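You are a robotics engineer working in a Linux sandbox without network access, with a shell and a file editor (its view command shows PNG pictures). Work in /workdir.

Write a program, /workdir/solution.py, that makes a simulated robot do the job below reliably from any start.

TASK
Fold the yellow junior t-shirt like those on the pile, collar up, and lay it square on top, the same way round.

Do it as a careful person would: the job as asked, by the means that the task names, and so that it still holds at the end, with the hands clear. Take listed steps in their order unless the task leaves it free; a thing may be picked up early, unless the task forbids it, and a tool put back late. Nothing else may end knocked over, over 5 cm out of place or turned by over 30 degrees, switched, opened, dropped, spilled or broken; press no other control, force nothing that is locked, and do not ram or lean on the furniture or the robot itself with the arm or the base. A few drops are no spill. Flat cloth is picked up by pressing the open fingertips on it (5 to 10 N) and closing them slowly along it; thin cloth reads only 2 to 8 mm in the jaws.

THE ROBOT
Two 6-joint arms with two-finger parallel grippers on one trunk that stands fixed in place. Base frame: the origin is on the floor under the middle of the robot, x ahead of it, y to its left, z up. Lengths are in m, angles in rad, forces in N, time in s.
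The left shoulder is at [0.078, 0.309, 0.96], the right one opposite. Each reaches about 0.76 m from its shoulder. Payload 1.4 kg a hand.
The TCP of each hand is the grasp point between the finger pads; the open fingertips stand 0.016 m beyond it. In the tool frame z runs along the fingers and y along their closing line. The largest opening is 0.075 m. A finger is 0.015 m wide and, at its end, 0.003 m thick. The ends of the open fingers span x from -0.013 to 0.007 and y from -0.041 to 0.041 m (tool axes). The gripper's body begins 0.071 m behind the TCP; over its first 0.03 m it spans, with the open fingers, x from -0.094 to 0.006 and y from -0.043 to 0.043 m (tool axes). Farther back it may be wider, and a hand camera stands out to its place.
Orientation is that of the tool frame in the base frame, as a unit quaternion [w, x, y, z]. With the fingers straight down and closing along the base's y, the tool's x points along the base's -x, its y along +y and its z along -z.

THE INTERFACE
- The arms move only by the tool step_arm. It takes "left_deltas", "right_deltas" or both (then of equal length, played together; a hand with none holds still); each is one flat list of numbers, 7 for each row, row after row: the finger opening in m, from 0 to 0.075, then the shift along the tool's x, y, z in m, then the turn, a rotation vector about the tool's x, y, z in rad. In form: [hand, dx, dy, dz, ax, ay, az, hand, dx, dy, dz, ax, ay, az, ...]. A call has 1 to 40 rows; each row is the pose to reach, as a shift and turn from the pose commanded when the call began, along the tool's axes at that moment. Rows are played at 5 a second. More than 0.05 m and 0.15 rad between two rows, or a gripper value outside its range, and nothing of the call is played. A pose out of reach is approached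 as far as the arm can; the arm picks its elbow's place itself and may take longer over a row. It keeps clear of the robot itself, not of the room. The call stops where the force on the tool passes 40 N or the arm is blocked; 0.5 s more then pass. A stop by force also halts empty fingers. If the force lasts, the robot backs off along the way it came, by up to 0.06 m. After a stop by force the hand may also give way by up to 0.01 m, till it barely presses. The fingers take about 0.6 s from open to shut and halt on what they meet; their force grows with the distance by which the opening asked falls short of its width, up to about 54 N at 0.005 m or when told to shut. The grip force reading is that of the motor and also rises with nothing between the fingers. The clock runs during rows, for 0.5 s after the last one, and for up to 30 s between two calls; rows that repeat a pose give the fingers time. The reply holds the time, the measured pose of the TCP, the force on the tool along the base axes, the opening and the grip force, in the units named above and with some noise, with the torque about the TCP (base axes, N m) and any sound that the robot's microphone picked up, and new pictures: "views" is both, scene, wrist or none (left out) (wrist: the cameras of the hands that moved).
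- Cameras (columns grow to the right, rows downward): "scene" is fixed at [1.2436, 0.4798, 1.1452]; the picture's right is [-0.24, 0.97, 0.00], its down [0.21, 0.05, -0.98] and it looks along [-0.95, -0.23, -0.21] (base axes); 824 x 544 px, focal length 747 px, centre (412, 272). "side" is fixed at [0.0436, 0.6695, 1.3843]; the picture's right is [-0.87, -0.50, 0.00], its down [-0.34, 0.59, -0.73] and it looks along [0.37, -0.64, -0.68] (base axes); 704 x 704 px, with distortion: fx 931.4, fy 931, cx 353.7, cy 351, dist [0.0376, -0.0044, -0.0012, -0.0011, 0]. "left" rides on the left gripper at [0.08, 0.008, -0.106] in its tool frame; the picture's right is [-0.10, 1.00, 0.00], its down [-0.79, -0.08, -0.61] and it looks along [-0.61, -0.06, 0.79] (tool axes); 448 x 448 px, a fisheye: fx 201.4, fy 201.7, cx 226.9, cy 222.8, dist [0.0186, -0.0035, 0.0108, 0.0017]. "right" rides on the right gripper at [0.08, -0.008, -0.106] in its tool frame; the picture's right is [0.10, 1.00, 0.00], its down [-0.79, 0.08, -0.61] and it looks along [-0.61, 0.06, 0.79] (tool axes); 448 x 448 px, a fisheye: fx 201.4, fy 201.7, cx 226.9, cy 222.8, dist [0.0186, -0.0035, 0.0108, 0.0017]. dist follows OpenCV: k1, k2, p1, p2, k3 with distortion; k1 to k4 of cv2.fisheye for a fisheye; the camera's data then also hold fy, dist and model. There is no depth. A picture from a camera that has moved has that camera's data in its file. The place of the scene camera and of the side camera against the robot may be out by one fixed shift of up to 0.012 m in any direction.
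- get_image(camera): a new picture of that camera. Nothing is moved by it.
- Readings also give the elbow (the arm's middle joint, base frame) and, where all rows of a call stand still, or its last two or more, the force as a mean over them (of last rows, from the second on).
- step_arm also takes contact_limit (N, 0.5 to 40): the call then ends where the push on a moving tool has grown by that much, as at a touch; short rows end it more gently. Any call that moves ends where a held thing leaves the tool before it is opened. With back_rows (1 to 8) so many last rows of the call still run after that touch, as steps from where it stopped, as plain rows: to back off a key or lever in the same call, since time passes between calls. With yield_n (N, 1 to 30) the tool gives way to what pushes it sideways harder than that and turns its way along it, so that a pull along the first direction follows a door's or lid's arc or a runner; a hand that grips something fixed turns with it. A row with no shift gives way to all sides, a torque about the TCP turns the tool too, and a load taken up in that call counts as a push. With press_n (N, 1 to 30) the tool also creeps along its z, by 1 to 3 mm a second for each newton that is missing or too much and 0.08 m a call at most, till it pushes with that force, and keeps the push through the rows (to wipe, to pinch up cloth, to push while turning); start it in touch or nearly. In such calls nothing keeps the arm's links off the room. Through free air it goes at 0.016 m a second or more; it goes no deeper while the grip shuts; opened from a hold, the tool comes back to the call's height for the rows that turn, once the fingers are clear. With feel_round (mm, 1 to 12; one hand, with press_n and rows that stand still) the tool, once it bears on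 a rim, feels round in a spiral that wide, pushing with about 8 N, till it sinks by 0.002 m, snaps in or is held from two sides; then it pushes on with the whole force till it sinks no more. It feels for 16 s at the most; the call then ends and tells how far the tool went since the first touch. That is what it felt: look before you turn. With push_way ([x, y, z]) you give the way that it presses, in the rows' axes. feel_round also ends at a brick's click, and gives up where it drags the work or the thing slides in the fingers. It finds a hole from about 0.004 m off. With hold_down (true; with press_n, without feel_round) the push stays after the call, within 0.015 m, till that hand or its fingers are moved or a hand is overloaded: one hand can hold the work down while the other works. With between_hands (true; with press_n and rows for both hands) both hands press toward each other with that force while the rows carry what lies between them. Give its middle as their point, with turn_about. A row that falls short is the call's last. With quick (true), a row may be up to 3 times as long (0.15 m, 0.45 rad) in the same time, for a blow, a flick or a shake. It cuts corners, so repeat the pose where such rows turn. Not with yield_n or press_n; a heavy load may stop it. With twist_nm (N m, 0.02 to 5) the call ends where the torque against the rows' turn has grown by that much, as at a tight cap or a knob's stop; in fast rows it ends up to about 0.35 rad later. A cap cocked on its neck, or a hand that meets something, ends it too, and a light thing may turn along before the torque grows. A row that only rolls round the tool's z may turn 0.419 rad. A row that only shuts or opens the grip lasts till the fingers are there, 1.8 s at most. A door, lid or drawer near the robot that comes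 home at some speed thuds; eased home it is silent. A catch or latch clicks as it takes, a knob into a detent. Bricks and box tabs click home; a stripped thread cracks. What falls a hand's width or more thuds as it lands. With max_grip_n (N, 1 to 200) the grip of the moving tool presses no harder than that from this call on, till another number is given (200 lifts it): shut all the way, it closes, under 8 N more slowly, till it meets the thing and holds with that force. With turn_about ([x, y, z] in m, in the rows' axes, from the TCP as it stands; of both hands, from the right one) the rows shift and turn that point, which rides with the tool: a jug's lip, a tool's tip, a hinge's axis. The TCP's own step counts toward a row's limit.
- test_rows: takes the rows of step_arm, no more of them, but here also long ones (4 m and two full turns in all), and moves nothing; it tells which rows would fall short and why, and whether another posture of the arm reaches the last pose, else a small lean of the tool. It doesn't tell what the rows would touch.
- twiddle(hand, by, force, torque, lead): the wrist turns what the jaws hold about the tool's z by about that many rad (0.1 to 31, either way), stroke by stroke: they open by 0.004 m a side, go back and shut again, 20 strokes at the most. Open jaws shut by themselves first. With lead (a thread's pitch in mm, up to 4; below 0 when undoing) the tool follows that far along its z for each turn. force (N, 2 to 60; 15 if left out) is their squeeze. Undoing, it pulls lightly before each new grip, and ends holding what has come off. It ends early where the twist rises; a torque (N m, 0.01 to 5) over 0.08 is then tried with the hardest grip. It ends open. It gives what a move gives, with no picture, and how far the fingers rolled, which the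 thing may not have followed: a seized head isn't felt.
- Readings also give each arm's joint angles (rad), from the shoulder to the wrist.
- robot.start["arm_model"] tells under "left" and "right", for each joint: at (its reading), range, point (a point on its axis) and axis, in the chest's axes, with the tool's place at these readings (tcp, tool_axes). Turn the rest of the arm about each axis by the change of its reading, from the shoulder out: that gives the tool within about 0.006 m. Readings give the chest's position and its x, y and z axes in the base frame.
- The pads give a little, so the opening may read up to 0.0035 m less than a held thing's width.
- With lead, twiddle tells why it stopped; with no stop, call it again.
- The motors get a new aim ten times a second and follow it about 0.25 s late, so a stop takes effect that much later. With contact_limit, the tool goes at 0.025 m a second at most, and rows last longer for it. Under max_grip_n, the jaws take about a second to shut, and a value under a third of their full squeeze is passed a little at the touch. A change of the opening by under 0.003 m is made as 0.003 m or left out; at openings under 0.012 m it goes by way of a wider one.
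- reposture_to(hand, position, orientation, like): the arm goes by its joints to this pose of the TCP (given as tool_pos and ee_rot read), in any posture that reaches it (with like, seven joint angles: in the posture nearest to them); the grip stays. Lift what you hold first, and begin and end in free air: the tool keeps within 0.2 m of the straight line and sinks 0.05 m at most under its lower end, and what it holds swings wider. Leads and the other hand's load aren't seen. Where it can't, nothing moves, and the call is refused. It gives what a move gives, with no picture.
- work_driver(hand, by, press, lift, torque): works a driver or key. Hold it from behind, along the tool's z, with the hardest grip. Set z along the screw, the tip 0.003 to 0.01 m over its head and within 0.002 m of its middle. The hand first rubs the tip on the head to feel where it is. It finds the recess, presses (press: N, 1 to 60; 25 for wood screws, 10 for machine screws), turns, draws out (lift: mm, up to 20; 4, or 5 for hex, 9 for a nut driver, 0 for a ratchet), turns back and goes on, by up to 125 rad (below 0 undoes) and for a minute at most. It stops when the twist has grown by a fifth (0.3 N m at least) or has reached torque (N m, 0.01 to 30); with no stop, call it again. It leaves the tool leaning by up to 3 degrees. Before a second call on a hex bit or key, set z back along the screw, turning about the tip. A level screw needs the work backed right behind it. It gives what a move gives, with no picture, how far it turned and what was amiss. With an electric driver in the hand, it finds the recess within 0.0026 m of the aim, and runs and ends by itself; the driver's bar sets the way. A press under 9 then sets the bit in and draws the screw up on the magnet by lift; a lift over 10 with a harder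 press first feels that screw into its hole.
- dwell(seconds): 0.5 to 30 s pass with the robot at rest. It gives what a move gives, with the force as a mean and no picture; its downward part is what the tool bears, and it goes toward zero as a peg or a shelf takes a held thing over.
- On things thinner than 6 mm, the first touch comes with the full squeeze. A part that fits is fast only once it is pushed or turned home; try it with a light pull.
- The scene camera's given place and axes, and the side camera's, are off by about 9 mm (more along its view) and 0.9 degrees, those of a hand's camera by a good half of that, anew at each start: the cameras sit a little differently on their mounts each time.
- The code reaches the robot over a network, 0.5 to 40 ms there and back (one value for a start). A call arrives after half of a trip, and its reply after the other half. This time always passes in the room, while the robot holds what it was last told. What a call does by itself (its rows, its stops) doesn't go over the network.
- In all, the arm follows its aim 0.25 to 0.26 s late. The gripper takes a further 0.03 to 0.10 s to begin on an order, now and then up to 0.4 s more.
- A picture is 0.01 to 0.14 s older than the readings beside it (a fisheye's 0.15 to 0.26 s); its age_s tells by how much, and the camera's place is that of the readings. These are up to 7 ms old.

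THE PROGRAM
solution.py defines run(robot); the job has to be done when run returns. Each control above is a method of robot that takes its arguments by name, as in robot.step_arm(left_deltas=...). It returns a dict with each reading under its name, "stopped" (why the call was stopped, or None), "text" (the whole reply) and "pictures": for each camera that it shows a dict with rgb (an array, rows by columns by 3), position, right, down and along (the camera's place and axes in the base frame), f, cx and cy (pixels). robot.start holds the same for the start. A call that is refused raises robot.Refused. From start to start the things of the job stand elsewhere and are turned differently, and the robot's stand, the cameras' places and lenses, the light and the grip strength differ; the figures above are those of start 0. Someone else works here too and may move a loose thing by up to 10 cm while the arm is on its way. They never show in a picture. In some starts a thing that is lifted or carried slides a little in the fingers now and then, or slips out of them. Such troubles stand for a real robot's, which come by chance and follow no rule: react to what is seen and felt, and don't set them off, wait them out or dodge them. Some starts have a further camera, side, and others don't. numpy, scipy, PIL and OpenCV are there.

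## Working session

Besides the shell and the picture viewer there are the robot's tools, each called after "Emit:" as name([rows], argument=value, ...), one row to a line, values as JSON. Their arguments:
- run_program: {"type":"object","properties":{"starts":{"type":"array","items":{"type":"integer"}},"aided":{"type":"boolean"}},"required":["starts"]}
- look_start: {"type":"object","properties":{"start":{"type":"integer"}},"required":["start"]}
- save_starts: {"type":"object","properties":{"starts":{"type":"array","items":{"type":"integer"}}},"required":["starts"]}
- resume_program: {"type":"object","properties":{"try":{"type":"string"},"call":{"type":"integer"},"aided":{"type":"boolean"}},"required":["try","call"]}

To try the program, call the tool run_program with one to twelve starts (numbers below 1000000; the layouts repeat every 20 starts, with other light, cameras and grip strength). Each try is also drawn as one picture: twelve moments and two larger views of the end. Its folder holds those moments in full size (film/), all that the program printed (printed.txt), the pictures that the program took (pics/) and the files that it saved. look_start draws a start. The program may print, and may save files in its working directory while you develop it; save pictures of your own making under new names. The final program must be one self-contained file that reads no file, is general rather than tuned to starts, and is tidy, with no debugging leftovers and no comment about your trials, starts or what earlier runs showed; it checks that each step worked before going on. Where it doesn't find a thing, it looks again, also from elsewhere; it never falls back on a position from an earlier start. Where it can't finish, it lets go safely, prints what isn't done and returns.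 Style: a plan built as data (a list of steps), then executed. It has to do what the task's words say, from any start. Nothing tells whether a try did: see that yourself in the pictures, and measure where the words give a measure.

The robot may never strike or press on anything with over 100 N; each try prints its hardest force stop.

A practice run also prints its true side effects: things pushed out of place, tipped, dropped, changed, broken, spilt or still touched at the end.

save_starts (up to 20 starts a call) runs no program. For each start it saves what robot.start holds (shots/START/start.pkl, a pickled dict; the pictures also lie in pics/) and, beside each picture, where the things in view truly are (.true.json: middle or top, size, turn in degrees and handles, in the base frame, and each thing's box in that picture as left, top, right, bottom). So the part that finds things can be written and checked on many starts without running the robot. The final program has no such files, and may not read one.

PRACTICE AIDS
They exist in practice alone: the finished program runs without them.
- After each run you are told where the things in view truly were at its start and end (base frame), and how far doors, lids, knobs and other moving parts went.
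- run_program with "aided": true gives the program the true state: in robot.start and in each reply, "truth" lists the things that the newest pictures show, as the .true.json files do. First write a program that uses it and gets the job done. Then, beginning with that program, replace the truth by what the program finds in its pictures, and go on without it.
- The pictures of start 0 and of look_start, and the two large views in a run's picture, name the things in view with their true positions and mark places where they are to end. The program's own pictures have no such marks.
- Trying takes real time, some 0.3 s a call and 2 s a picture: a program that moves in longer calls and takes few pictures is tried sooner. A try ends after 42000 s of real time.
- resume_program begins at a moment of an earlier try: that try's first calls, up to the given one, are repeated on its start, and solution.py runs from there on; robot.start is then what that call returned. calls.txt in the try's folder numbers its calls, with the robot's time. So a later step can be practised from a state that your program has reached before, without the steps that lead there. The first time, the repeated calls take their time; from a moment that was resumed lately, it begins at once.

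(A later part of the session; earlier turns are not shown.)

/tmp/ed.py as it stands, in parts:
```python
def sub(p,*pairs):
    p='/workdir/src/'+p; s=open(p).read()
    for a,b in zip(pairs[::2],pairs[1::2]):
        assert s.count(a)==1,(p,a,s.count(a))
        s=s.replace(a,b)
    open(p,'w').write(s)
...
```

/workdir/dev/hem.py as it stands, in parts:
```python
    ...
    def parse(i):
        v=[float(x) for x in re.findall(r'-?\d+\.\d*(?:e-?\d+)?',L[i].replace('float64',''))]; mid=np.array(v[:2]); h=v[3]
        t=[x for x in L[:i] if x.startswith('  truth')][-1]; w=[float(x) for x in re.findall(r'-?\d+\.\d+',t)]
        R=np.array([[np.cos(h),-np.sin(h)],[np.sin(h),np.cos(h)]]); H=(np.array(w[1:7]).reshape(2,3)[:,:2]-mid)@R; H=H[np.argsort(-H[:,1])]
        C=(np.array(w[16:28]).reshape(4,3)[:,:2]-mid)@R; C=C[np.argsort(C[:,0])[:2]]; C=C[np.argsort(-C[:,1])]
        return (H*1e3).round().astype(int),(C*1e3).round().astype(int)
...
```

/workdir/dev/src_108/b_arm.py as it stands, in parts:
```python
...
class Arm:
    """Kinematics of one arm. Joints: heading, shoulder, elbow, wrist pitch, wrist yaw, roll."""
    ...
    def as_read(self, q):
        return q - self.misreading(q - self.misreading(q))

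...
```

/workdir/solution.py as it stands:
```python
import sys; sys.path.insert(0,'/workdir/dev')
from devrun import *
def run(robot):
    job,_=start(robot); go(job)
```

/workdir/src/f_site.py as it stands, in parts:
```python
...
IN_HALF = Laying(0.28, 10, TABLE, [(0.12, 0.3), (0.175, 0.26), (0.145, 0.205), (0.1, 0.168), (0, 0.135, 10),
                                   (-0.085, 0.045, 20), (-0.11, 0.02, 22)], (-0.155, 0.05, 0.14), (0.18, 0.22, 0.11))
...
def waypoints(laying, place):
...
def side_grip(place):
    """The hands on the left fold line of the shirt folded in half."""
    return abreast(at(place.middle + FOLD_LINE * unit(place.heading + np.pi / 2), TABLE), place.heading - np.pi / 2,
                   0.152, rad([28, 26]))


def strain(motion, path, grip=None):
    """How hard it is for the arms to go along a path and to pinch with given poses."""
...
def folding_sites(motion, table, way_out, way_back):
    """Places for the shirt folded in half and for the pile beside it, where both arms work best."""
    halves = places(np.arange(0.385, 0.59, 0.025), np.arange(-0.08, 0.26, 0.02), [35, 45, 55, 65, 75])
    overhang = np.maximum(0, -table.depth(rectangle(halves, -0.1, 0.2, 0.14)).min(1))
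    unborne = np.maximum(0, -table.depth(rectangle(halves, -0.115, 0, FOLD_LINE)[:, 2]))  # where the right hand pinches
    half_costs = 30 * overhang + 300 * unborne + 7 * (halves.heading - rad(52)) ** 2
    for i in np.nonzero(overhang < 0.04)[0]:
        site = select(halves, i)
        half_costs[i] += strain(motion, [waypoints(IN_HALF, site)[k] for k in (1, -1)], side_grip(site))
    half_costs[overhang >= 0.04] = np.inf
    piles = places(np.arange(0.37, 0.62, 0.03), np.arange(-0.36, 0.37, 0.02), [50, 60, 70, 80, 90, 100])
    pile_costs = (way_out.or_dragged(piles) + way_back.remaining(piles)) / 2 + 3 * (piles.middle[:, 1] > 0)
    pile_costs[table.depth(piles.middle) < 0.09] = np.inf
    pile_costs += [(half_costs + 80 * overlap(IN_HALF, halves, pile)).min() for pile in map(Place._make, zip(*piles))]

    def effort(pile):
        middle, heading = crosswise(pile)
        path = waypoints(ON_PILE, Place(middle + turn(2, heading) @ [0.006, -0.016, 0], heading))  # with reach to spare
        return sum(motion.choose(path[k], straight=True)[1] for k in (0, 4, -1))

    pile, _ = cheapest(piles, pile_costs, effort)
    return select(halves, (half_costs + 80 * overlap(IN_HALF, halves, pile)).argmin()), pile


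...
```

```bash
cd /workdir; cat src/a_head.py src/h_plan.py; diff dev/src_107/f_site.py src/f_site.py; cat dev/t_w4.py
```

```text
"""Fold the loose t-shirt like those on the pile and lay it square on top."""
import re
from collections import namedtuple

import cv2
import numpy as np
from numpy import radians as rad
from scipy import ndimage
from scipy.optimize import least_squares, minimize
from scipy.spatial import ConvexHull
from scipy.spatial.transform import Rotation

HANDS = ("left", "right")
TABLE = 0.738  # height of the table top
TRAVEL = 0.90  # fingertips at this height clear all that lies on the table
PILE_TOP = 0.802
HALF = np.array([0.1145, 0.0945])  # half the pile's length and width
FOLD_LINE = 0.098  # from the shirt's middle to where its side is folded under
PRINT_LEVEL = 0.793  # height of the print on the pile
# The middles of the print's flag and green from the middle of a folded shirt: toward the collar, to the left.
FLAG, GREEN = np.array([0.003, -0.007, 0.0]), np.array([-0.056, 0.0015, 0.0])
UP = np.array([0.0, 0.0, 1.0])

Pose = namedtuple("Pose", "tip frame")
Place = namedtuple("Place", "middle heading")  # on the table; a shirt's heading points to its collar


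class Setback(Exception):
    """A step did not work and has to be done again."""


class Crumpled(Setback):
    """The shirt has to be opened out anew."""


def other(hand):
    return HANDS[hand == "left"]


def unit(angle):
    return np.stack([np.cos(angle), np.sin(angle), np.zeros_like(angle, float)], -1)


def at(point, z):
    return np.array([point[0], point[1], z])


def bearing(vector):
    return np.arctan2(vector[..., 1], vector[..., 0])


def wrap(angle):
    return (angle + np.pi) % (2 * np.pi) - np.pi


def length(vector):
    return np.linalg.norm(vector, axis=-1)


def combinations(*values):
    """Every combination of the values, as one flat array for each."""
    return [grid.ravel() for grid in np.meshgrid(*values, indexing="ij")]


def select(record, index):
    return type(record)(*(field[index] for field in record))


def turn(axis, angle):
    """Rotation matrices about the base axis 0, 1 or 2."""
    angle = np.asarray(angle, float)
    i, j = (axis + 1) % 3, (axis + 2) % 3
    matrix = np.zeros(angle.shape + (3, 3))
    matrix[..., axis, axis] = 1
    matrix[..., i, i] = matrix[..., j, j] = np.cos(angle)
    matrix[..., j, i] = np.sin(angle)
    matrix[..., i, j] = -np.sin(angle)
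    return matrix


def spin(vector):
    """Rotation matrices from rotation vectors."""
    vector = np.asarray(vector, float)
    return Rotation.from_rotvec(vector.reshape(-1, 3)).as_matrix().reshape(vector.shape + (3,))


def rotvec(first, second):
    """The turn from one frame to another, in the axes of the first."""
    return Rotation.from_matrix(np.swapaxes(first, -1, -2) @ second).as_rotvec()


def downward(yaw, tilt=0.0, toward=None):
    """Fingers down, the camera looking along yaw; then the tips swung by tilt toward a heading."""
    toward = yaw if toward is None else toward
    return turn(2, toward) @ turn(1, -tilt) @ turn(2, yaw - toward) @ np.diag([-1.0, 1.0, -1.0])


def abreast(middle, ahead, width, lean=0.0, tilt=0.0):
    """Both hands side by side, cameras outward, the tips leaning together and tilted ahead."""
    swing = spin(-tilt * unit(ahead + np.pi / 2))
    return {hand: Pose(middle + side * width / 2 * unit(ahead + np.pi / 2),
                       swing @ downward(ahead - side * np.pi / 2, lean))
            for hand, side, lean in zip(HANDS, (1, -1), np.broadcast_to(lean, 2))}
# ---------------------------------------------------------------- the plan

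Step = namedtuple("Step", "name action tries")
PLAN = [
    Step("find the pile and the loose shirt", Job.survey, 3),
    Step("make room to spread the shirt", Job.room_to_spread, 3),
    Step("open the shirt out", Job.open_out, 4),
    Step("spread the shirt flat", Job.spread, 4),
    Step("make room to fold it", Job.room_to_fold, 3),
    Step("fold the shirt in half", Job.fold_in_half, 4),
    Step("have the pile where both hands reach it", Job.fetch_pile, 3),
    Step("fold its sides under and lay it on the pile", Job.fold_onto_pile, 4),
    Step("pat the folded shirt even", Job.pat_down, 2),
    Step("slide the pile back to its place", Job.return_pile, 3),
]
ANEW, TIDY_UP = 1, len(PLAN) - 1  # the steps to go on with when the shirt is crumpled, and when a step is given up


def run(robot):
    job = Job(robot)
    execute(job)  # DEV


def execute(job, number=0):  # DEV
    robot = job.motion.robot  # DEV
    failures, undone = dict.fromkeys(PLAN, 0), []
    number = 0
    while number < len(PLAN):
        step = PLAN[number]
        job.failures = failures[step]
        job.log('>>', step.action.__name__)
        try:
            step.action(job)
            number += 1
        except (Setback, robot.Refused) as setback:
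            print(f"Could not {step.name}: {setback}")
            job.log('>> SETBACK', repr(setback))
            job.hook('setback')
            failures[step] += 1
            if failures[step] == step.tries:
                undone += PLAN[number:max(TIDY_UP, number + 1)]
                number = max(TIDY_UP, number + 1)
            elif isinstance(setback, Crumpled):
                number = ANEW
            try:
                job.free_hands()
            except (Setback, robot.Refused) as trouble:
                print(f"Could not lay the shirt down: {trouble}")
    print("Not done: " + "; ".join(step.name for step in undone) if undone else "The shirt lies folded on the pile.")
15,19c15,19
< BY_SIDE = Laying(0.148, (28, 23), TABLE, [(-0.09, 0.05), (-0.02, 0.2), (0.02, 0.39)])
< ON_PILE = Laying(0.157, (28, 22), PILE_TOP, [
<     (-0.05, 0.345, 45, 0.005), (-0.05, (0.275, 0.265), 45, 0.005), (-0.01, (0.225, 0.218), 50, 0.005),
<     ((0.073, 0.083), (0.195, 0.192), 50, 0.005), ((0.137, 0.184), (0.166, 0.172), 50, 0.005),
<     ((0.098, 0.122), 0.135, 50, 0.003), ((0.038, 0.044), 0.1, 52), (-0.025, 0.07, 55), (-0.066, 0.035, 55)])
---
> BY_SIDE = Laying(0.16, (28, 23), TABLE, [(-0.09, 0.05), (-0.02, 0.2), (0.02, 0.39)])
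> ON_PILE = Laying(0.169, (28, 22), PILE_TOP, [
>     (-0.05, 0.345, 45, 0.005), (-0.05, (0.275, 0.265), 45, 0.005), ((-0.012, -0.015), (0.225, 0.218), 50, 0.005),
>     ((0.066, 0.077), (0.195, 0.192), 50, 0.005), ((0.124, 0.173), (0.166, 0.172), 50, 0.005),
>     ((0.089, 0.114), 0.135, 50, 0.003), ((0.034, 0.038), 0.1, 52), (-0.026, 0.07, 55), ((-0.063, -0.067), 0.035, 55)])
40c40
<                    0.14, rad([28, 26]))
---
>                    0.152, rad([28, 26]))
99c99
<     halves = places(np.arange(0.405, 0.59, 0.035), np.arange(-0.08, 0.26, 0.03), [45, 55, 65, 75])
---
>     halves = places(np.arange(0.385, 0.59, 0.025), np.arange(-0.08, 0.26, 0.02), [35, 45, 55, 65, 75])
101c101,102
<     half_costs = 30 * overhang + 20 * (halves.heading - rad(52)) ** 2
---
>     unborne = np.maximum(0, -table.depth(rectangle(halves, -0.115, 0, FOLD_LINE)[:, 2]))  # where the right hand pinches
>     half_costs = 30 * overhang + 300 * unborne + 7 * (halves.heading - rad(52)) ** 2
109c110
<     pile_costs += [(half_costs + 40 * overlap(IN_HALF, halves, pile)).min() for pile in map(Place._make, zip(*piles))]
---
>     pile_costs += [(half_costs + 80 * overlap(IN_HALF, halves, pile)).min() for pile in map(Place._make, zip(*piles))]
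113c114
<         path = waypoints(ON_PILE, Place(middle + turn(2, heading) @ [0.006, -0.013, 0], heading))  # with reach to spare
---
>         path = waypoints(ON_PILE, Place(middle + turn(2, heading) @ [0.006, -0.016, 0], heading))  # with reach to spare
117c118
<     return select(halves, (half_costs + 40 * overlap(IN_HALF, halves, pile)).argmin()), pile
---
>     return select(halves, (half_costs + 80 * overlap(IN_HALF, halves, pile)).argmin()), pile
from t_plan import *
for n in map(int,sys.argv[1:]):
    arms,T,pile,sh=get(n); m=M(arms)
    pu=Pusher(arms,T,pile,Pusher.LADEN); po=Pusher(arms,T,pile,Pusher.BARE,outward=True); A,B=folding_sites(m,T,po,pu)
    path=waypoints(ON_PILE,crosswise(Place(B.middle-.013*unit(B.heading),B.heading))); o=[]
    for k in (0,3,4,8):
        q,c=m.choose(path[k],straight=True); o.append('%d: %.1f '%(k,c)+' '.join('%s%.0f/%.3f'%(h[0],np.degrees(np.arcsin(arms[h].pose(q[h]).frame[:,2]@unit(B.heading-np.pi/2))),arms[h].solve(*arms[h].pose(q[h]))[1]) for h in HANDS))
    print(n,P(pile),'A',P(A),'B',P(B),'out %.1f back %.1f'%(po.or_dragged(select(B,None))[0],pu.remaining(select(B,None))[0]),' | '.join(o),flush=True)
```

```bash
cd /workdir; cat src/b_arm.py
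```

```text
# ---------------------------------------------------------------- the arms

class Arm:
    """Kinematics of one arm. Joints: heading, shoulder, elbow, wrist pitch, wrist yaw, roll."""

    UPPER, FORE, BEND, WRIST, SHOULDER = 0.264, 0.2522, 0.24, 0.0739, 0.02
    TIP = np.array([-0.003, 0.0, 0.016])  # fingertip from the TCP, tool axes
    HAND = np.array([0.0437, 0.0, 0.1665]) + TIP  # fingertip from the wrist
    LOW = np.array([-2.5, -1.5, 0.0, -1.536, -1.536, -2.059])
    HIGH = np.array([2.5, 2.059, 3.054, 1.536, 1.536, 2.059])
    STIFFNESS = np.array([46.0, 70.0, 65.0, 20.0, 10.0, 4.0])
    # How far friction keeps each joint behind its aim, at least and for the weight it bears; how far it sags.
    FRICTION, FRICTION_BY_WEIGHT, SAG = np.array([[4.8, 2, 9, 8.5, 8, 8], [0, 9.5, 0, 0, 0, 0], [0, 2, 2, 1, 0, 0]]) / 1000
    # Outermost points of the hand from the fingertip: camera, rail ends, motor.
    CORNERS = np.array([[0.086, 0, -0.138], [-0.037, 0.065, -0.116], [-0.037, -0.065, -0.116],
                        [-0.087, 0, -0.116]])
    # The arm as balls: link, centre in the link's axes, radius.
    BALLS = np.array([
        (0, 0, 0, .12, .04), (0, 0, 0, .2, .046), (0, 0, 0, .273, .062),
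        (1, -.035, 0, .06, .062), (1, -.032, 0, .121, .04), (1, 0, 0, .186, .036),
        (2, 0, 0, .013, .048), (2, 0, 0, .083, .036), (2, -.069, 0, .076, .034),
        (3, -.047, 0, -.14, .034), (3, -.05, .03, -.095, .028), (3, -.05, -.03, -.095, .028),
        (3, -.085, 0, -.095, .02), (3, .085, 0, -.13, .018), (3, -.02, 0, -.05, .022),
        (3, 0, 0, -.01, .01)])
    # Errors found by calibration: joint zeros, sag under weight, camera turn, camera shift, base shift.
    USUAL = np.r_[np.zeros(6), rad([0, 0.25, -1.3, 0.6, 0.5, 0]), np.zeros(9)]
    SPREAD = np.r_[[0.04] * 6, rad([0.01, 0.1, 0.4, 0.3, 0.5, 0.3]), [0.007] * 3, [0.004] * 3, [0.01] * 3]

    def __init__(self, hand):
        self.nominal_base = np.array([0.06, 0.3 if hand == "left" else -0.3, 0.96])
        self.errors = self.USUAL.copy()
        self.parked = self.solve(self.base * [1, 1.4, 1] + [0.3, 0, 0], downward(0))[0]

    @property
    def base(self):
        return self.nominal_base + self.errors[18:]

    def links(self, q):
        """Origin and frame of upper arm, forearm, wrist and hand (the last at the fingertip)."""
        heading = turn(2, q[..., 0])
        upper = heading @ turn(1, q[..., 1])
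        fore = upper @ turn(1, q[..., 2] - self.BEND)
        wrist = upper @ turn(1, q[..., 2] + q[..., 3])
        tool = wrist @ turn(0, -q[..., 4]) @ turn(2, q[..., 5])
        shoulder = self.base + self.SHOULDER * heading[..., 0]
        elbow = shoulder + self.UPPER * upper[..., 2]
        hinge = elbow + self.FORE * fore[..., 2]
        tip = hinge + self.WRIST * wrist[..., 2] + tool @ self.HAND
        return [Pose(shoulder, upper), Pose(elbow, fore), Pose(hinge, wrist), Pose(tip, tool)]

    def pose(self, q):
        return self.links(q)[3]

    def solve(self, tip, frame):
        """Joints for a pose, and the arm's length that is left to spare."""
        wrist = tip - frame @ self.HAND - self.base
        heading = np.arctan2(wrist[..., 1], wrist[..., 0])
        local = turn(2, -heading) @ frame
        pitch = np.arctan2(local[..., 0, 2], local[..., 2, 2]) % (2 * np.pi)
        local = turn(1, -pitch) @ local
        yaw = np.arcsin(np.clip(local[..., 1, 2], -1, 1))
        roll = np.arctan2(-local[..., 0, 1], local[..., 0, 0])
        out = np.hypot(wrist[..., 0], wrist[..., 1]) - self.SHOULDER - self.WRIST * np.sin(pitch)
        up = wrist[..., 2] - self.WRIST * np.cos(pitch)
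        span = np.hypot(out, up)
        bend = np.arccos(np.clip((span ** 2 - self.UPPER ** 2 - self.FORE ** 2)
                                 / (2 * self.UPPER * self.FORE), -1, 1))
        shoulder = np.arctan2(out, up) - np.arctan2(self.FORE * np.sin(bend),
                                                    self.UPPER + self.FORE * np.cos(bend))
        elbow = bend + self.BEND
        q = np.stack([heading, shoulder, elbow, pitch - shoulder - elbow, yaw, roll], -1)
        return q, self.UPPER + self.FORE - span

    def freedom(self, q, spare, tip, frame):
        """How far a posture is from joint limits, full stretch and the robot's own beam."""
        read = q - self.errors[:6]
        limits = (np.minimum(read - self.LOW, self.HIGH - read) * [1, 1, 1, 1, 1, 2]).min(-1)
        points = tip[..., None, :] + np.vstack([self.CORNERS, np.zeros(3)]) @ np.swapaxes(frame, -1, -2)
        beam = np.maximum(points[..., 0] - 0.185, abs(points[..., 1]) - 0.53).min(-1)
        wrist = (tip - frame @ self.HAND - [0.205, np.inf, 0.89]).max(-1)
        return np.minimum(limits, 8 * np.minimum(spare, np.minimum(beam, wrist)))

    def postures(self, tip, frame):
        """Joints, frames and freedom for poses, the roll being given up where it runs out."""
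        roll = self.solve(tip, frame)[0][..., 5] - self.errors[5]
        frame = frame @ turn(2, np.clip(roll, -2, 2) - roll)
        q, spare = self.solve(tip, frame)
        return q, frame, self.freedom(q, spare, np.broadcast_to(tip, q.shape[:-1] + (3,)), frame)

    def balls(self, q):
        """The balls' centres where the robot itself takes them to be."""
        links = self.links(q - self.errors[:6])
        return np.stack([links[int(b[0])].tip + links[int(b[0])].frame @ b[1:4] for b in self.BALLS], -2) - self.errors[18:]

    def axes(self, q):
        """A point on each joint's axis, and its direction."""
        upper, fore, wrist, hand = self.links(q)
        centre = wrist.tip + self.WRIST * wrist.frame[..., 2]
        across = upper.frame[..., 1]
        return (np.stack([self.base + 0 * centre, upper.tip, fore.tip, wrist.tip, centre, centre], -2),
                np.stack([UP + 0 * centre, across, across, across, -wrist.frame[..., 0],
                          hand.frame[..., 2]], -2))

    def torques(self, q, point, force):
        points, directions = self.axes(q)
        return (np.cross(point[..., None, :] - points, force) * directions).sum(-1)

    def weight(self, q):
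        """The torque of the arm's weight in each joint, as a share of its usual size."""
        points = self.axes(q)[0]
        hand = points[..., 4, :] + self.pose(q).frame @ [0.005, 0, 0.05]
        masses = [(points[..., 1:3, :].mean(-2), 1.4, 2), (points[..., 2:4, :].mean(-2), 1.0, 3),
                  (points[..., 4, :], 0.8, 4), (hand, 0.7, 6)]
        total = sum(self.torques(q, centre, -9.8 * mass * UP) * (np.arange(6) < borne_by)
                    for centre, mass, borne_by in masses)
        return total / [1, 8, 5, 1, 0.5, 0.5]

    def misreading(self, q):
        """True joint angles less those that the motors read."""
        return self.errors[:6] + self.errors[6:12] * self.weight(q)

    def as_read(self, q):
        return q - self.misreading(q - self.misreading(q))

    def pressing(self, q, force):
        """The aim under which the soft arm stays at q and pushes with that force."""
        return q + self.torques(q, self.pose(q).tip, force[..., None, :]) / self.STIFFNESS

    def trailing(self, path):
        """By how much the joints stay short of their aim along a path, from its second posture on."""
        senses = np.tanh(np.diff(path, axis=0) / (0.3 * length(np.diff(self.pose(path).tip, axis=0))[:, None] + 1e-6))
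        return np.vstack([np.zeros(6), (self.FRICTION + self.FRICTION_BY_WEIGHT * self.weight(path[1:])) * senses - self.SAG])


def gap(left, right):
    """Clearance between two arms given as balls."""
    radii = Arm.BALLS[:, 4]
    distance = np.linalg.norm(left[..., :, None, :] - right[..., None, :, :], axis=-1)
    return (distance - radii[:, None] - radii).min((-1, -2))


class Motion:
    """Moves the arms. Poses are true ones; what the motors are told is corrected for their errors."""

    LEANS = rad(np.array([(out, side) for out in np.arange(-40, 105, 4) for side in np.arange(-32, 33, 8)]))
    GAP = 0.028
    log = staticmethod(lambda *a: None)  # DEV
    trace = []  # DEV
    CLEAR = 0.003

    def __init__(self, robot):
        self.robot = robot
        self.reply = robot.start
        self.arms = {hand: Arm(hand) for hand in HANDS}
        self.aim = {hand: self.reading(hand) for hand in HANDS}
        self.jaws = {hand: min(0.075, self.opening(hand)) for hand in HANDS}

    def reading(self, hand):
        w, x, y, z = self.reply[hand + "_ee_rot"]
        frame = Rotation.from_quat([x, y, z, w]).as_matrix()
        arm = self.arms[hand]
        return arm.solve(self.reply[hand + "_tool_pos"] + frame @ Arm.TIP + arm.errors[18:], frame)[0]

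    def opening(self, hand):
        return self.reply[hand + "_opening"]

    def aimed(self, hand):
        return self.aim[hand] + self.arms[hand].misreading(self.aim[hand])

    def reached(self, hand):
        q = self.reading(hand)
        return q + self.arms[hand].misreading(q)

    def pose(self, hand):
        return self.arms[hand].pose(self.aimed(hand))

    def tip(self, hand):
        return self.arms[hand].pose(self.reached(hand)).tip

    def lag(self, hand):
        return self.tip(hand) - self.pose(hand).tip

    def height(self, hand):
        return self.tip(hand)[2]

    def play(self, rows, jaws=None, views="none", tries=3, **options):
        """Send rows of joint angles; jaws is one opening, or one for each row."""
        count = len(next(iter(rows.values())))
        deltas, ends = {}, {}
        for hand, q in rows.items():
            arm = self.arms[hand]
            aims = arm.as_read(np.asarray(q)[:40])
            openings = np.broadcast_to(self.jaws[hand] if jaws is None else jaws, count)[:40]
            start, poses = arm.pose(self.aim[hand]), arm.pose(aims)
            shift = (poses.tip - start.tip - (poses.frame - start.frame) @ Arm.TIP) @ start.frame
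            deltas[hand + "_deltas"] = np.column_stack([openings, shift, rotvec(start.frame, poses.frame)]).ravel().tolist()
            ends[hand] = aims[-1], float(openings[-1])
        self.reply = self.robot.step_arm(views=views if count <= 40 else "none", **deltas, **options)
        stopped, short = self.reply["stopped"], re.search(r"out of reach.*?row (\d+)", self.reply["text"])
        for hand, (aim, opening) in ends.items():
            self.aim[hand], self.jaws[hand] = aim, opening
            if stopped or short:
                self.aim_anew(hand, settle=not stopped)
        if stopped or (short and not tries):
            raise Setback(f"a move ended early ({stopped or 'out of reach'})")
        if short or count > 40:
            first, lead = (min(int(short[1]), count - 1), 3) if short else (40, 1)
            rest = {hand: [*np.linspace(self.aimed(hand), q[first], lead + 1)[1:], *q[first + 1:]] for hand, q in rows.items()}
            if np.ndim(jaws):
                jaws = [jaws[first]] * lead + list(jaws[first + 1:])
            self.play(rest, jaws, views, tries - bool(short), **options)

    def aim_anew(self, hand, settle):
        """Take up the aim from where the hand is; after a pose out of reach the robot has to be told so."""
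        self.aim[hand] = self.reading(hand)
        if settle:
            try:
                position, orientation, like = (np.asarray(self.reply[f"{hand}_{name}"]).tolist()
                                               for name in ("tool_pos", "ee_rot", "joint angles"))
                self.reply = self.robot.reposture_to(hand=hand, position=position, orientation=orientation, like=like)
            except self.robot.Refused:
                pass

    def follow(self, paths, speed, hold=0, **options):
        """Play closely spaced joint paths at a steady pace."""
        pace = 1e-6
        for hand, q in paths.items():
            tip, frame = self.arms[hand].pose(q)
            shifts = np.linalg.norm(np.diff(tip - frame @ Arm.TIP, axis=0), axis=1)
            turns = np.linalg.norm(rotvec(frame[:-1], frame[1:]), axis=1)
            pace = np.maximum(pace, np.maximum(shifts / (speed / 5), turns / 0.13))
        clock = np.r_[0, np.cumsum(pace)]
        count = int(np.ceil(clock[-1]))
        times = np.arange(1, count + hold + 1) / count * clock[-1]
        self.play({hand: np.column_stack([np.interp(times, clock, joint) for joint in q.T])
                   for hand, q in paths.items()}, **options)

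    def options(self, hand, pose, level, before=None, line=np.zeros(3)):
        """Postures that lean away from a pose, with the cost of each; turning a line that the hand holds costs extra."""
        arm = self.arms[hand]
        heading = bearing(pose.tip - arm.base)
        leans = self.LEANS @ [unit(heading - np.pi / 2), unit(heading)]
        q, frame, freedom = arm.postures(pose.tip, spin(leans) @ pose.frame)
        lowest = pose.tip[2] + (frame[:, 2] @ Arm.CORNERS.T).min(-1)
        fault = 40 * np.maximum(0, 0.1 - freedom) + 150 * np.maximum(0, TABLE + 0.025 - lowest)
        cost = self.LEANS ** 2 @ [1, 1.5] + level * frame[:, 2, 1] ** 2 + length(frame @ (line @ pose.frame) - line) ** 2 + fault
        if before is not None:
            cost = cost + 0.3 * ((q - before) ** 2).sum(-1)
        return q, cost

    def parking(self):
        """The one posture of each hand that is out of the way."""
        return {hand: (arm.parked[None], np.zeros(1)) for hand, arm in self.arms.items()}

    def pick(self, options):
        """The cheapest of the hands' postures that keep the arms apart, and their cost."""
        best = []
        for hand in HANDS:
            q, cost = options.get(hand, (self.aimed(hand)[None], np.zeros(1)))
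            order = np.argsort(cost)[:60]
            best.append((q[order], cost[order]))
        for count in (1, 12, 60):
            left, right = (self.arms[hand].balls(q[:count]) for hand, (q, _) in zip(HANDS, best))
            tight = np.maximum(0, self.GAP - gap(left[:, None], right[None]))
            if not tight.all():
                break
        total = best[0][1][:count, None] + best[1][1][None, :count] + 150 * tight
        picks = np.unravel_index(total.argmin(), total.shape)
        return {hand: q[i] for hand, (q, _), i in zip(HANDS, best, picks) if hand in options}, total.min()

    def choose(self, poses, level=0.0, before=None, straight=False):
        """Joints as near to the poses as reach and room allow, and their cost; straight spares the line between the hands."""
        line = 1.5 * unit(bearing(poses["left"].tip - poses["right"].tip)) if straight else np.zeros(3)
        return self.pick({hand: self.options(hand, pose, level, before and before[hand], line)
                          for hand, pose in poses.items()})

    def carry(self, waypoints, speed=0.15, exact=False, **options):
        """Move the fingertips along straight lines through waypoints, each a pose for each hand."""
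        last = {hand: self.pose(hand) for hand in waypoints[0]}
        chosen = [{hand: self.aimed(hand) for hand in last}]
        for goal in waypoints:
            shifts = {hand: goal[hand].tip - last[hand].tip for hand in last}
            turns = {hand: rotvec(last[hand].frame, goal[hand].frame) for hand in last}
            count = int(max(length(shifts[hand]) / 0.03 + length(turns[hand]) / 0.25 for hand in last)) + 1
            for share in np.arange(1, count + 1) / count:
                poses = {hand: Pose(tip + share * shifts[hand], frame @ spin(share * turns[hand]))
                         for hand, (tip, frame) in last.items()}
                chosen.append(self.choose(poses, before=chosen[-1], straight=exact)[0])
            last = goal
        paths = {hand: np.array([q[hand] for q in chosen]) for hand in last}
        self.follow({hand: q + exact * self.arms[hand].trailing(q) for hand, q in paths.items()}, speed, **options)

    def sweep(self, hand, poses, forces, speed, steer=0.0):
        """Move a fingertip exactly from pose to pose, making up for friction, for the forces it exerts,
        and for that share of its drift."""
        arm, start, before, drift = self.arms[hand], self.reached(hand), np.zeros(3), np.zeros(3)
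        for tip, frame, force in zip(*poses, forces):
            end = arm.solve(tip - drift, frame)[0]
            q = arm.solve(np.linspace(arm.pose(start).tip, tip - drift, 9), arm.pose(np.linspace(start, end, 9)).frame)[0]
            aims = arm.pressing(q, np.linspace(before, force, 9)) + arm.trailing(q)
            self.follow({hand: np.vstack([self.aimed(hand), aims[1:]])}, speed)
            start, before, drift = end, force, np.clip(drift + steer * (self.tip(hand) - tip), -0.012, 0.012)
            self.trace.append((hand, self.tip(hand), tip))  # DEV

    def sink(self, hand):
        """Lower a hand in small steps till it stands on the table; gives the height read there."""
        for step in range(7):
            before, (tip, frame) = self.height(hand), self.pose(hand)
            self.play({hand: [self.arms[hand].solve(tip - 0.006 * UP, frame)[0]]})
            self.log('    sink %.4f' % (before - self.height(hand)))  # DEV
            if step and before - self.height(hand) < 0.003 and before < TABLE + 0.02:
                break
        return self.height(hand)

    def push(self, hand, poses, forces):
        """Feel for the table, then go through these poses and forces, just clear of it."""
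        self.jaws[hand] = 0.002
        self.hover({hand: select(poses, 0)})
        tip, frame = select(poses, [0, 0])
        self.sweep(hand, Pose(tip + np.outer([0.05, 0.013], UP), frame), np.zeros((2, 3)), 0.08)
        level = self.sink(hand) - tip[0, 2]
        self.log('    level %.4f' % level)  # DEV
        poses = Pose(poses.tip + (self.CLEAR + (level if -0.008 < level < 0.016 else 0)) * UP, poses.frame)
        self.trace.clear()  # DEV
        self.sweep(hand, poses, forces, 0.06, 0.7)
        self.report({hand: (poses, forces)})  # DEV
        self.rise([hand])

    def drag(self, hand, spot, way, distance, force):
        """Press the closed fingertips on what lies at a pose, and draw them along in short steps, ever harder till they move."""
        self.jaws[hand] = 0.002
        self.hover({hand: spot})
        self.touch({hand: spot})
        arm, start, gone, pull = self.arms[hand], self.tip(hand), -0.01, 0.0
        while gone < distance - 0.008 and pull < 17:
            aim = arm.pressing(arm.solve(start + (gone + 0.01) * way, spot.frame)[0], pull * way - force * UP)
            self.follow({hand: np.array([self.aimed(hand), aim])}, 0.08)
            before, gone = gone, (self.tip(hand) - start) @ way
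            pull += gone - before < 0.006
        self.log('    dragged', pull, self.tip(hand) - start)  # DEV
        self.follow({hand: np.array([self.aimed(hand), self.reached(hand)])}, 0.1)
        self.rise([hand])

    def shift(self, shifts, speed=0.15, **options):
        """Move hands by a vector each, without turning them."""
        poses = {hand: self.pose(hand) for hand in shifts}
        self.carry([{hand: Pose(tip + shifts[hand], frame) for hand, (tip, frame) in poses.items()}],
                   speed, **options)

    def glide(self, joints, **options):
        """Go through free air by the joints, on a route that keeps the arms apart and off the work."""
        start = {hand: self.aimed(hand) for hand in HANDS}
        goal = {**start, **joints}
        parked = {hand: arm.parked for hand, arm in self.arms.items()}
        detours = [[], [{**start, "left": goal["left"]}], [{**start, "right": goal["right"]}],
                   [{**start, "left": parked["left"]}, {**goal, "left": parked["left"]}],
                   [{**start, "right": parked["right"]}, {**goal, "right": parked["right"]}], [parked]]
        routes = []
        for detour in detours:
            stops = [start, *detour, goal]
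            paths = {hand: np.vstack([np.linspace(a[hand], b[hand], 30) for a, b in zip(stops, stops[1:])])
                     for hand in HANDS}
            routes.append((self.hazard(paths), len(routes), paths))
            if routes[-1][0] < 0.002:
                break
        paths = min(routes)[2]
        self.follow({hand: q for hand, q in paths.items() if hand in joints or np.ptp(q, axis=0).any()},
                    0.22, **options)

    def hazard(self, paths):
        """By how much a route comes too near the other arm, the robot's beam or the work."""
        def worse(values, enough):
            return max(0, min(enough, values[0], values[-1]) - values.min())

        total = worse(gap(*(self.arms[hand].balls(paths[hand]) for hand in HANDS)), self.GAP)
        for hand, q in paths.items():
            tip, frame = self.arms[hand].pose(q)
            total += worse(tip[:, 2], TRAVEL - 0.03) + worse(self.arms[hand].freedom(q, 1, tip, frame), 0.05)
        return total

    def hover(self, spots):
        """Go to above these poses; a hand with none goes out of the way."""
        options = self.parking()
        for hand, (tip, frame) in spots.items():
            options[hand] = self.options(hand, Pose(at(tip, max(TRAVEL - 0.01, tip[2] + 0.05)), frame), 0)
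        self.glide(self.pick(options)[0])

    def rise(self, hands):
        self.shift({hand: max(0.02, TRAVEL - self.pose(hand).tip[2]) * UP for hand in hands}, 0.12)

    def touch(self, spots):
        """Lower the fingertips till they meet what lies at these poses; gives how they trailed in the air."""
        self.carry([{hand: Pose(tip + 0.03 * UP, frame) for hand, (tip, frame) in spots.items()}], 0.12, hold=1)
        lags = {hand: self.lag(hand) for hand in spots}
        free = dict(spots)
        for height in np.arange(0.002, -0.035, -0.008):
            self.follow({hand: np.array([self.aimed(hand), self.arms[hand].solve(tip - lags[hand] + height * UP, frame)[0]])
                         for hand, (tip, frame) in free.items()}, 0.06)
            free = {hand: spot for hand, spot in free.items() if (self.lag(hand) - lags[hand])[2] < 0.004}
            if not free:
                return lags
        raise Setback("the fingertips met nothing")

    def levelled(self, spots, pile):
        """Poses near these, clear of the pile, in which both fingertips of each hand are on one level, and their cost."""
        options, twists = self.parking(), rad([0, -20, 20, -40, 40])
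        for hand, (tip, frame) in spots.items():
            q, costs = zip(*(self.options(hand, Pose(tip, turn(2, twist) @ frame), 12) for twist in twists))
            q, costs = np.concatenate(q), (costs + 1.5 * twists[:, None] ** 2).ravel()
            frames = self.arms[hand].pose(q).frame
            overhang = frames[..., 2] @ frame[:, 0]  # the fingers' wide backs would catch cloth
            corners = tip + Arm.CORNERS @ frames.transpose(0, 2, 1)
            bump = np.minimum(pile.depth(corners) + 0.04, PILE_TOP + 0.035 - corners[..., 2]).max(1)
            options[hand] = q, costs + 5 * np.maximum(0, overhang - 0.35) + 150 * np.maximum(0, bump)
        joints, cost = self.pick(options)
        return {hand: self.arms[hand].pose(joints[hand]) for hand in spots}, cost

    def pinch(self, spots, jaws, force=8.0):
        """Press the open fingertips on the cloth at these poses and close them along it."""
        self.jaws.update(dict.fromkeys(spots, jaws))
        self.hover(spots)
        lags = self.touch(spots)
        rows = {}
        for hand, (tip, frame) in spots.items():
            arm = self.arms[hand]
            tip = at(tip, min(self.height(hand), tip[2] + 0.008)) - lags[hand] * [1, 1, 0.5]
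            aim = arm.pressing(arm.solve(tip, frame)[0], -force * UP)
            rows[hand] = [(self.aimed(hand) + aim) / 2] + [aim - [0, 0.0005 * row, 0, 0, 0, 0] for row in range(7)]
        self.play(rows, [jaws] * 2 + [0] * 6, max_grip_n=40)

    def pat(self, point, pile):
        """Press lightly on a point on the pile, with the hand that reaches it best."""
        spots, _ = min((self.levelled({hand: Pose(point, downward(bearing(point - arm.base)))}, pile)
                        for hand, arm in self.arms.items()), key=lambda choice: choice[1])
        self.jaws.update(dict.fromkeys(spots, 0.03))
        self.hover(spots)
        self.carry([spots], 0.06, hold=5)
        self.log('    pat', [(h, self.height(h) - PILE_TOP) for h in spots])  # DEV
        self.rise(spots)

    def tension(self):
        """By how much the cloth between the hands holds them back."""
        across = self.pose("left").tip - self.pose("right").tip
        return (self.lag("right") - self.lag("left")) @ across / length(across)

    def let_go(self, hands, jaws=0.03):
        """Open the fingers, draw them back out of the cloth and rise."""
        self.play({hand: [self.aimed(hand)] * 3 for hand in hands}, jaws)
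        self.shift({hand: -0.05 * self.pose(hand).frame[:, 2] for hand in hands}, 0.1)
        self.rise(hands)
```

```bash
cd /workdir/dev; cp -r ../src src_109; cat > /tmp/e1.py <<'EOF'
from ed import *
sub('f_site.py','''(-0.05, (0.275, 0.265), 45, 0.005), ((-0.012, -0.015), (0.225, 0.218), 50, 0.005),
    ((0.066, 0.077), (0.195, 0.192), 50, 0.005), ((0.124, 0.173), (0.166, 0.172), 50, 0.005),
    ((0.089, 0.114), 0.135, 50, 0.003), ((0.034, 0.038), 0.1, 52), (-0.026, 0.07, 55), ((-0.063, -0.067), 0.035, 55)])''',
'''(-0.05, (0.275, 0.265), 45, 0.005), (-0.011, (0.225, 0.218), 50, 0.005),
    ((0.071, 0.081), (0.195, 0.192), 50, 0.005), ((0.133, 0.181), (0.166, 0.172), 50, 0.005),
    ((0.095, 0.12), 0.135, 50, 0.003), ((0.037, 0.042), 0.1, 52), (-0.025, 0.07, 55), (-0.066, 0.035, 55)])''',
'''np.arange(0.385, 0.59, 0.025), np.arange(-0.08, 0.26, 0.02), [35, 45, 55, 65, 75])''',
'''np.arange(0.41, 0.59, 0.025), np.arange(-0.08, 0.26, 0.02), [45, 55, 65, 75])''',
'''        half_costs[i] += strain(motion, [waypoints(IN_HALF, site)[k] for k in (1, -1)], side_grip(site))
''','''        path = waypoints(IN_HALF._replace(width=0.315), site)[:1] + [waypoints(IN_HALF, site)[k] for k in (1, -1)]
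        half_costs[i] += strain(motion, path, side_grip(site))
''')
sub('b_arm.py','''            aims = arm.as_read(np.asarray(q)[:40])''','''            aims = np.clip(arm.as_read(np.asarray(q)[:40]), Arm.LOW + 0.01, Arm.HIGH - 0.01)''')
EOF
PYTHONPATH=. python3 /tmp/e1.py && python3 build.py; nproc; (for l in "0 4 6 18 3" "1 2 5 7 8" "9 10 11 12 13" "14 15 16 17 19"; do timeout 280 python3 t_w4.py $l > /tmp/w4_${l%% *}.txt 2>&1 & done; wait); cat /tmp/w4_*.txt | cut -c1-200
```

```text
2
0 (0.54 0.17 55) A (0.54 0.04 45) B (0.40 0.34 90) out 1.1 back 1.2 0: 0.7 l46/0.105 r54/0.017 | 3: 0.1 l46/0.195 r56/0.013 | 4: 0.6 l43/0.159 r58/0.015 | 8: 0.4 l38/0.333 r48/0.050
4 (0.69 -0.09 50) A (0.41 0.16 65) B (0.58 -0.16 100) out 2.4 back 2.5 0: 0.1 l49/0.027 r41/0.049 | 3: 0.0 l45/0.021 r45/0.068 | 4: 0.1 l53/0.015 r52/0.014 | 8: 0.0 l46/0.121 r49/0.267
6 (0.69 0.01 31) A (0.41 0.16 65) B (0.58 -0.16 100) out 2.6 back 1.3 0: 0.1 l49/0.029 r41/0.043 | 3: 0.0 l45/0.024 r45/0.060 | 4: 0.1 l53/0.019 r55/0.019 | 8: 0.0 l46/0.125 r49/0.259
18 (0.64 -0.13 71) A (0.41 0.14 65) B (0.58 -0.18 100) out 1.1 back 0.5 0: 0.1 l49/0.020 r41/0.045 | 3: 0.0 l45/0.014 r45/0.068 | 4: 0.2 l54/0.020 r52/0.016 | 8: 0.0 l46/0.110 r49/0.267
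3 (0.51 -0.53 -12) A (0.49 0.06 55) B (0.43 -0.26 70) out 1.2 back 1.1 0: 0.0 l41/0.017 r41/0.138 | 3: 0.0 l43/0.015 r45/0.229 | 4: 0.1 l50/0.013 r45/0.160 | 8: 0.1 l46/0.172 r39/0.409
1 (0.47 -0.47 7) A (0.46 0.08 55) B (0.43 -0.26 80) out 0.7 back 0.9 0: 0.0 l43/0.018 r41/0.137 | 3: 0.0 l43/0.016 r45/0.222 | 4: 0.1 l53/0.022 r45/0.151 | 8: 0.0 l46/0.154 r39/0.399
2 (0.44 -0.32 -24) A (0.54 0.02 55) B (0.40 -0.28 80) out 0.7 back 1.0 0: 0.0 l47/0.013 r41/0.141 | 3: 0.0 l45/0.026 r45/0.242 | 4: 0.1 l53/0.020 r45/0.177 | 8: 0.2 l46/0.138 r29/0.362
5 (0.47 -0.35 12) A (0.51 0.04 55) B (0.40 -0.28 80) out 0.6 back 0.8 0: 0.0 l43/0.014 r41/0.133 | 3: 0.0 l43/0.017 r45/0.232 | 4: 0.0 l47/0.014 r45/0.167 | 8: 0.2 l46/0.143 r29/0.354
7 (0.56 -0.33 -13) A (0.49 0.04 55) B (0.43 -0.28 70) out 1.0 back 0.9 0: 0.0 l44/0.025 r41/0.142 | 3: 0.0 l45/0.019 r45/0.234 | 4: 0.2 l52/0.012 r45/0.166 | 8: 0.1 l46/0.156 r36/0.399
8 (0.55 -0.47 -25) A (0.49 0.08 55) B (0.43 -0.24 70) out 1.1 back 1.1 0: 0.0 l41/0.022 r41/0.151 | 3: 0.0 l43/0.022 r45/0.252 | 4: 0.1 l53/0.020 r45/0.186 | 8: 0.1 l46/0.184 r36/0.413
14 (0.29 -0.42 13) A (0.49 0.06 55) B (0.40 -0.28 80) out 2.0 back 0.7 0: 0.0 l43/0.022 r41/0.134 | 3: 0.0 l43/0.025 r45/0.233 | 4: 0.0 l47/0.022 r45/0.167 | 8: 0.2 l46/0.149 r29/0.354
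15 (0.39 -0.39 32) A (0.51 0.04 55) B (0.40 -0.28 90) out 0.6 back 0.8 0: 0.1 l48/0.026 r41/0.111 | 3: 0.0 l43/0.027 r45/0.209 | 4: 0.0 l45/0.022 r45/0.145 | 8: 0.0 l46/0.119 r49/0.401
16 (0.48 -0.34 -4) A (0.49 0.06 55) B (0.43 -0.26 70) out 0.6 back 0.8 0: 0.0 l44/0.023 r41/0.145 | 3: 0.0 l45/0.020 r45/0.243 | 4: 0.1 l55/0.014 r45/0.177 | 8: 0.1 l46/0.166 r36/0.408
17 (0.47 -0.22 14) A (0.51 0.04 55) B (0.40 -0.28 90) out 0.6 back 0.8 0: 0.1 l48/0.024 r41/0.114 | 3: 0.0 l43/0.024 r45/0.212 | 4: 0.0 l45/0.018 r45/0.148 | 8: 0.1 l46/0.118 r48/0.407
19 (0.45 -0.47 -28) A (0.49 0.06 55) B (0.43 -0.26 70) out 0.8 back 1.0 0: 0.0 l44/0.021 r41/0.141 | 3: 0.0 l45/0.017 r45/0.239 | 4: 0.2 l57/0.020 r45/0.172 | 8: 0.1 l46/0.162 r36/0.402
9 (0.39 -0.27 13) A (0.51 0.02 55) B (0.40 -0.30 80) out 0.7 back 0.9 0: 0.0 l47/0.015 r41/0.133 | 3: 0.0 l45/0.026 r45/0.231 | 4: 0.1 l53/0.020 r45/0.166 | 8: 0.2 l46/0.132 r29/0.347
10 (0.43 -0.31 -2) A (0.49 0.04 55) B (0.43 -0.28 70) out 0.6 back 0.9 0: 0.0 l41/0.015 r41/0.141 | 3: 0.0 l45/0.026 r45/0.233 | 4: 0.1 l55/0.018 r45/0.164 | 8: 0.1 l46/0.161 r36/0.397
11 (0.54 -0.44 31) A (0.49 0.08 55) B (0.43 -0.24 70) out 1.2 back 0.9 0: 0.0 l41/0.024 r41/0.152 | 3: 0.0 l43/0.023 r45/0.256 | 4: 0.1 l53/0.021 r45/0.191 | 8: 0.1 l46/0.186 r33/0.400
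12 (0.48 -0.48 4) A (0.49 0.04 55) B (0.43 -0.28 70) out 0.7 back 0.9 0: 0.0 l44/0.019 r41/0.143 | 3: 0.0 l45/0.014 r45/0.236 | 4: 0.2 l57/0.017 r45/0.168 | 8: 0.1 l46/0.154 r36/0.400
13 (0.50 -0.15 -14) A (0.49 0.06 55) B (0.43 -0.26 70) out 0.8 back 0.8 0: 0.0 l44/0.026 r41/0.142 | 3: 0.0 l45/0.024 r45/0.234 | 4: 0.1 l55/0.018 r45/0.165 | 8: 0.1 l46/0.169 r36/0.396
```

```bash
cd /workdir; cp dev/final.py solution.py; cp dev/final.py dev/final_110.py; cp -r src dev/src_110; grep -n "DEV\|log(\|hook\|trace\|truth\|open(" solution.py; python3 -m pyflakes solution.py 2>/dev/null; python3 -c "import ast;ast.parse(open('solution.py').read())"; wc -l solution.py; tail -45 solution.py
```

```text
647:        tone = np.log(red / green)
838:    logs = plot.seen(views, [np.log(view.rgb.mean(-1) + 8) for view in views], TABLE)
908:    shades = [np.log(view.rgb[..., :2].mean(-1) + 8) for view in views]
1765 solution.py
            self.push_pile(self.way_back)
            self.check_pile(self.home, 0.04)


# ---------------------------------------------------------------- the plan

Step = namedtuple("Step", "name action tries")
PLAN = [
    Step("find the pile and the loose shirt", Job.survey, 3),
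    Step("make room to spread the shirt", Job.room_to_spread, 3),
    Step("open the shirt out", Job.open_out, 4),
    Step("spread the shirt flat", Job.spread, 4),
    Step("make room to fold it", Job.room_to_fold, 3),
    Step("fold the shirt in half", Job.fold_in_half, 4),
    Step("have the pile where both hands reach it", Job.fetch_pile, 3),
    Step("fold its sides under and lay it on the pile", Job.fold_onto_pile, 4),
    Step("pat the folded shirt even", Job.pat_down, 2),
    Step("slide the pile back to its place", Job.return_pile, 3),
]
ANEW, TIDY_UP = 1, len(PLAN) - 1  # the steps to go on with when the shirt is crumpled, and when a step is given up


def run(robot):
    job = Job(robot)
    failures, undone = dict.fromkeys(PLAN, 0), []
    number = 0
    while number < len(PLAN):
        step = PLAN[number]
        job.failures = failures[step]
        try:
            step.action(job)
            number += 1
        except (Setback, robot.Refused) as setback:
            print(f"Could not {step.name}: {setback}")
            failures[step] += 1
            if failures[step] == step.tries:
                undone += PLAN[number:max(TIDY_UP, number + 1)]
                number = max(TIDY_UP, number + 1)
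            elif isinstance(setback, Crumpled):
                number = ANEW
            try:
                job.free_hands()
            except (Setback, robot.Refused) as trouble:
                print(f"Could not lay the shirt down: {trouble}")
    print("Not done: " + "; ".join(step.name for step in undone) if undone else "The shirt lies folded on the pile.")
```

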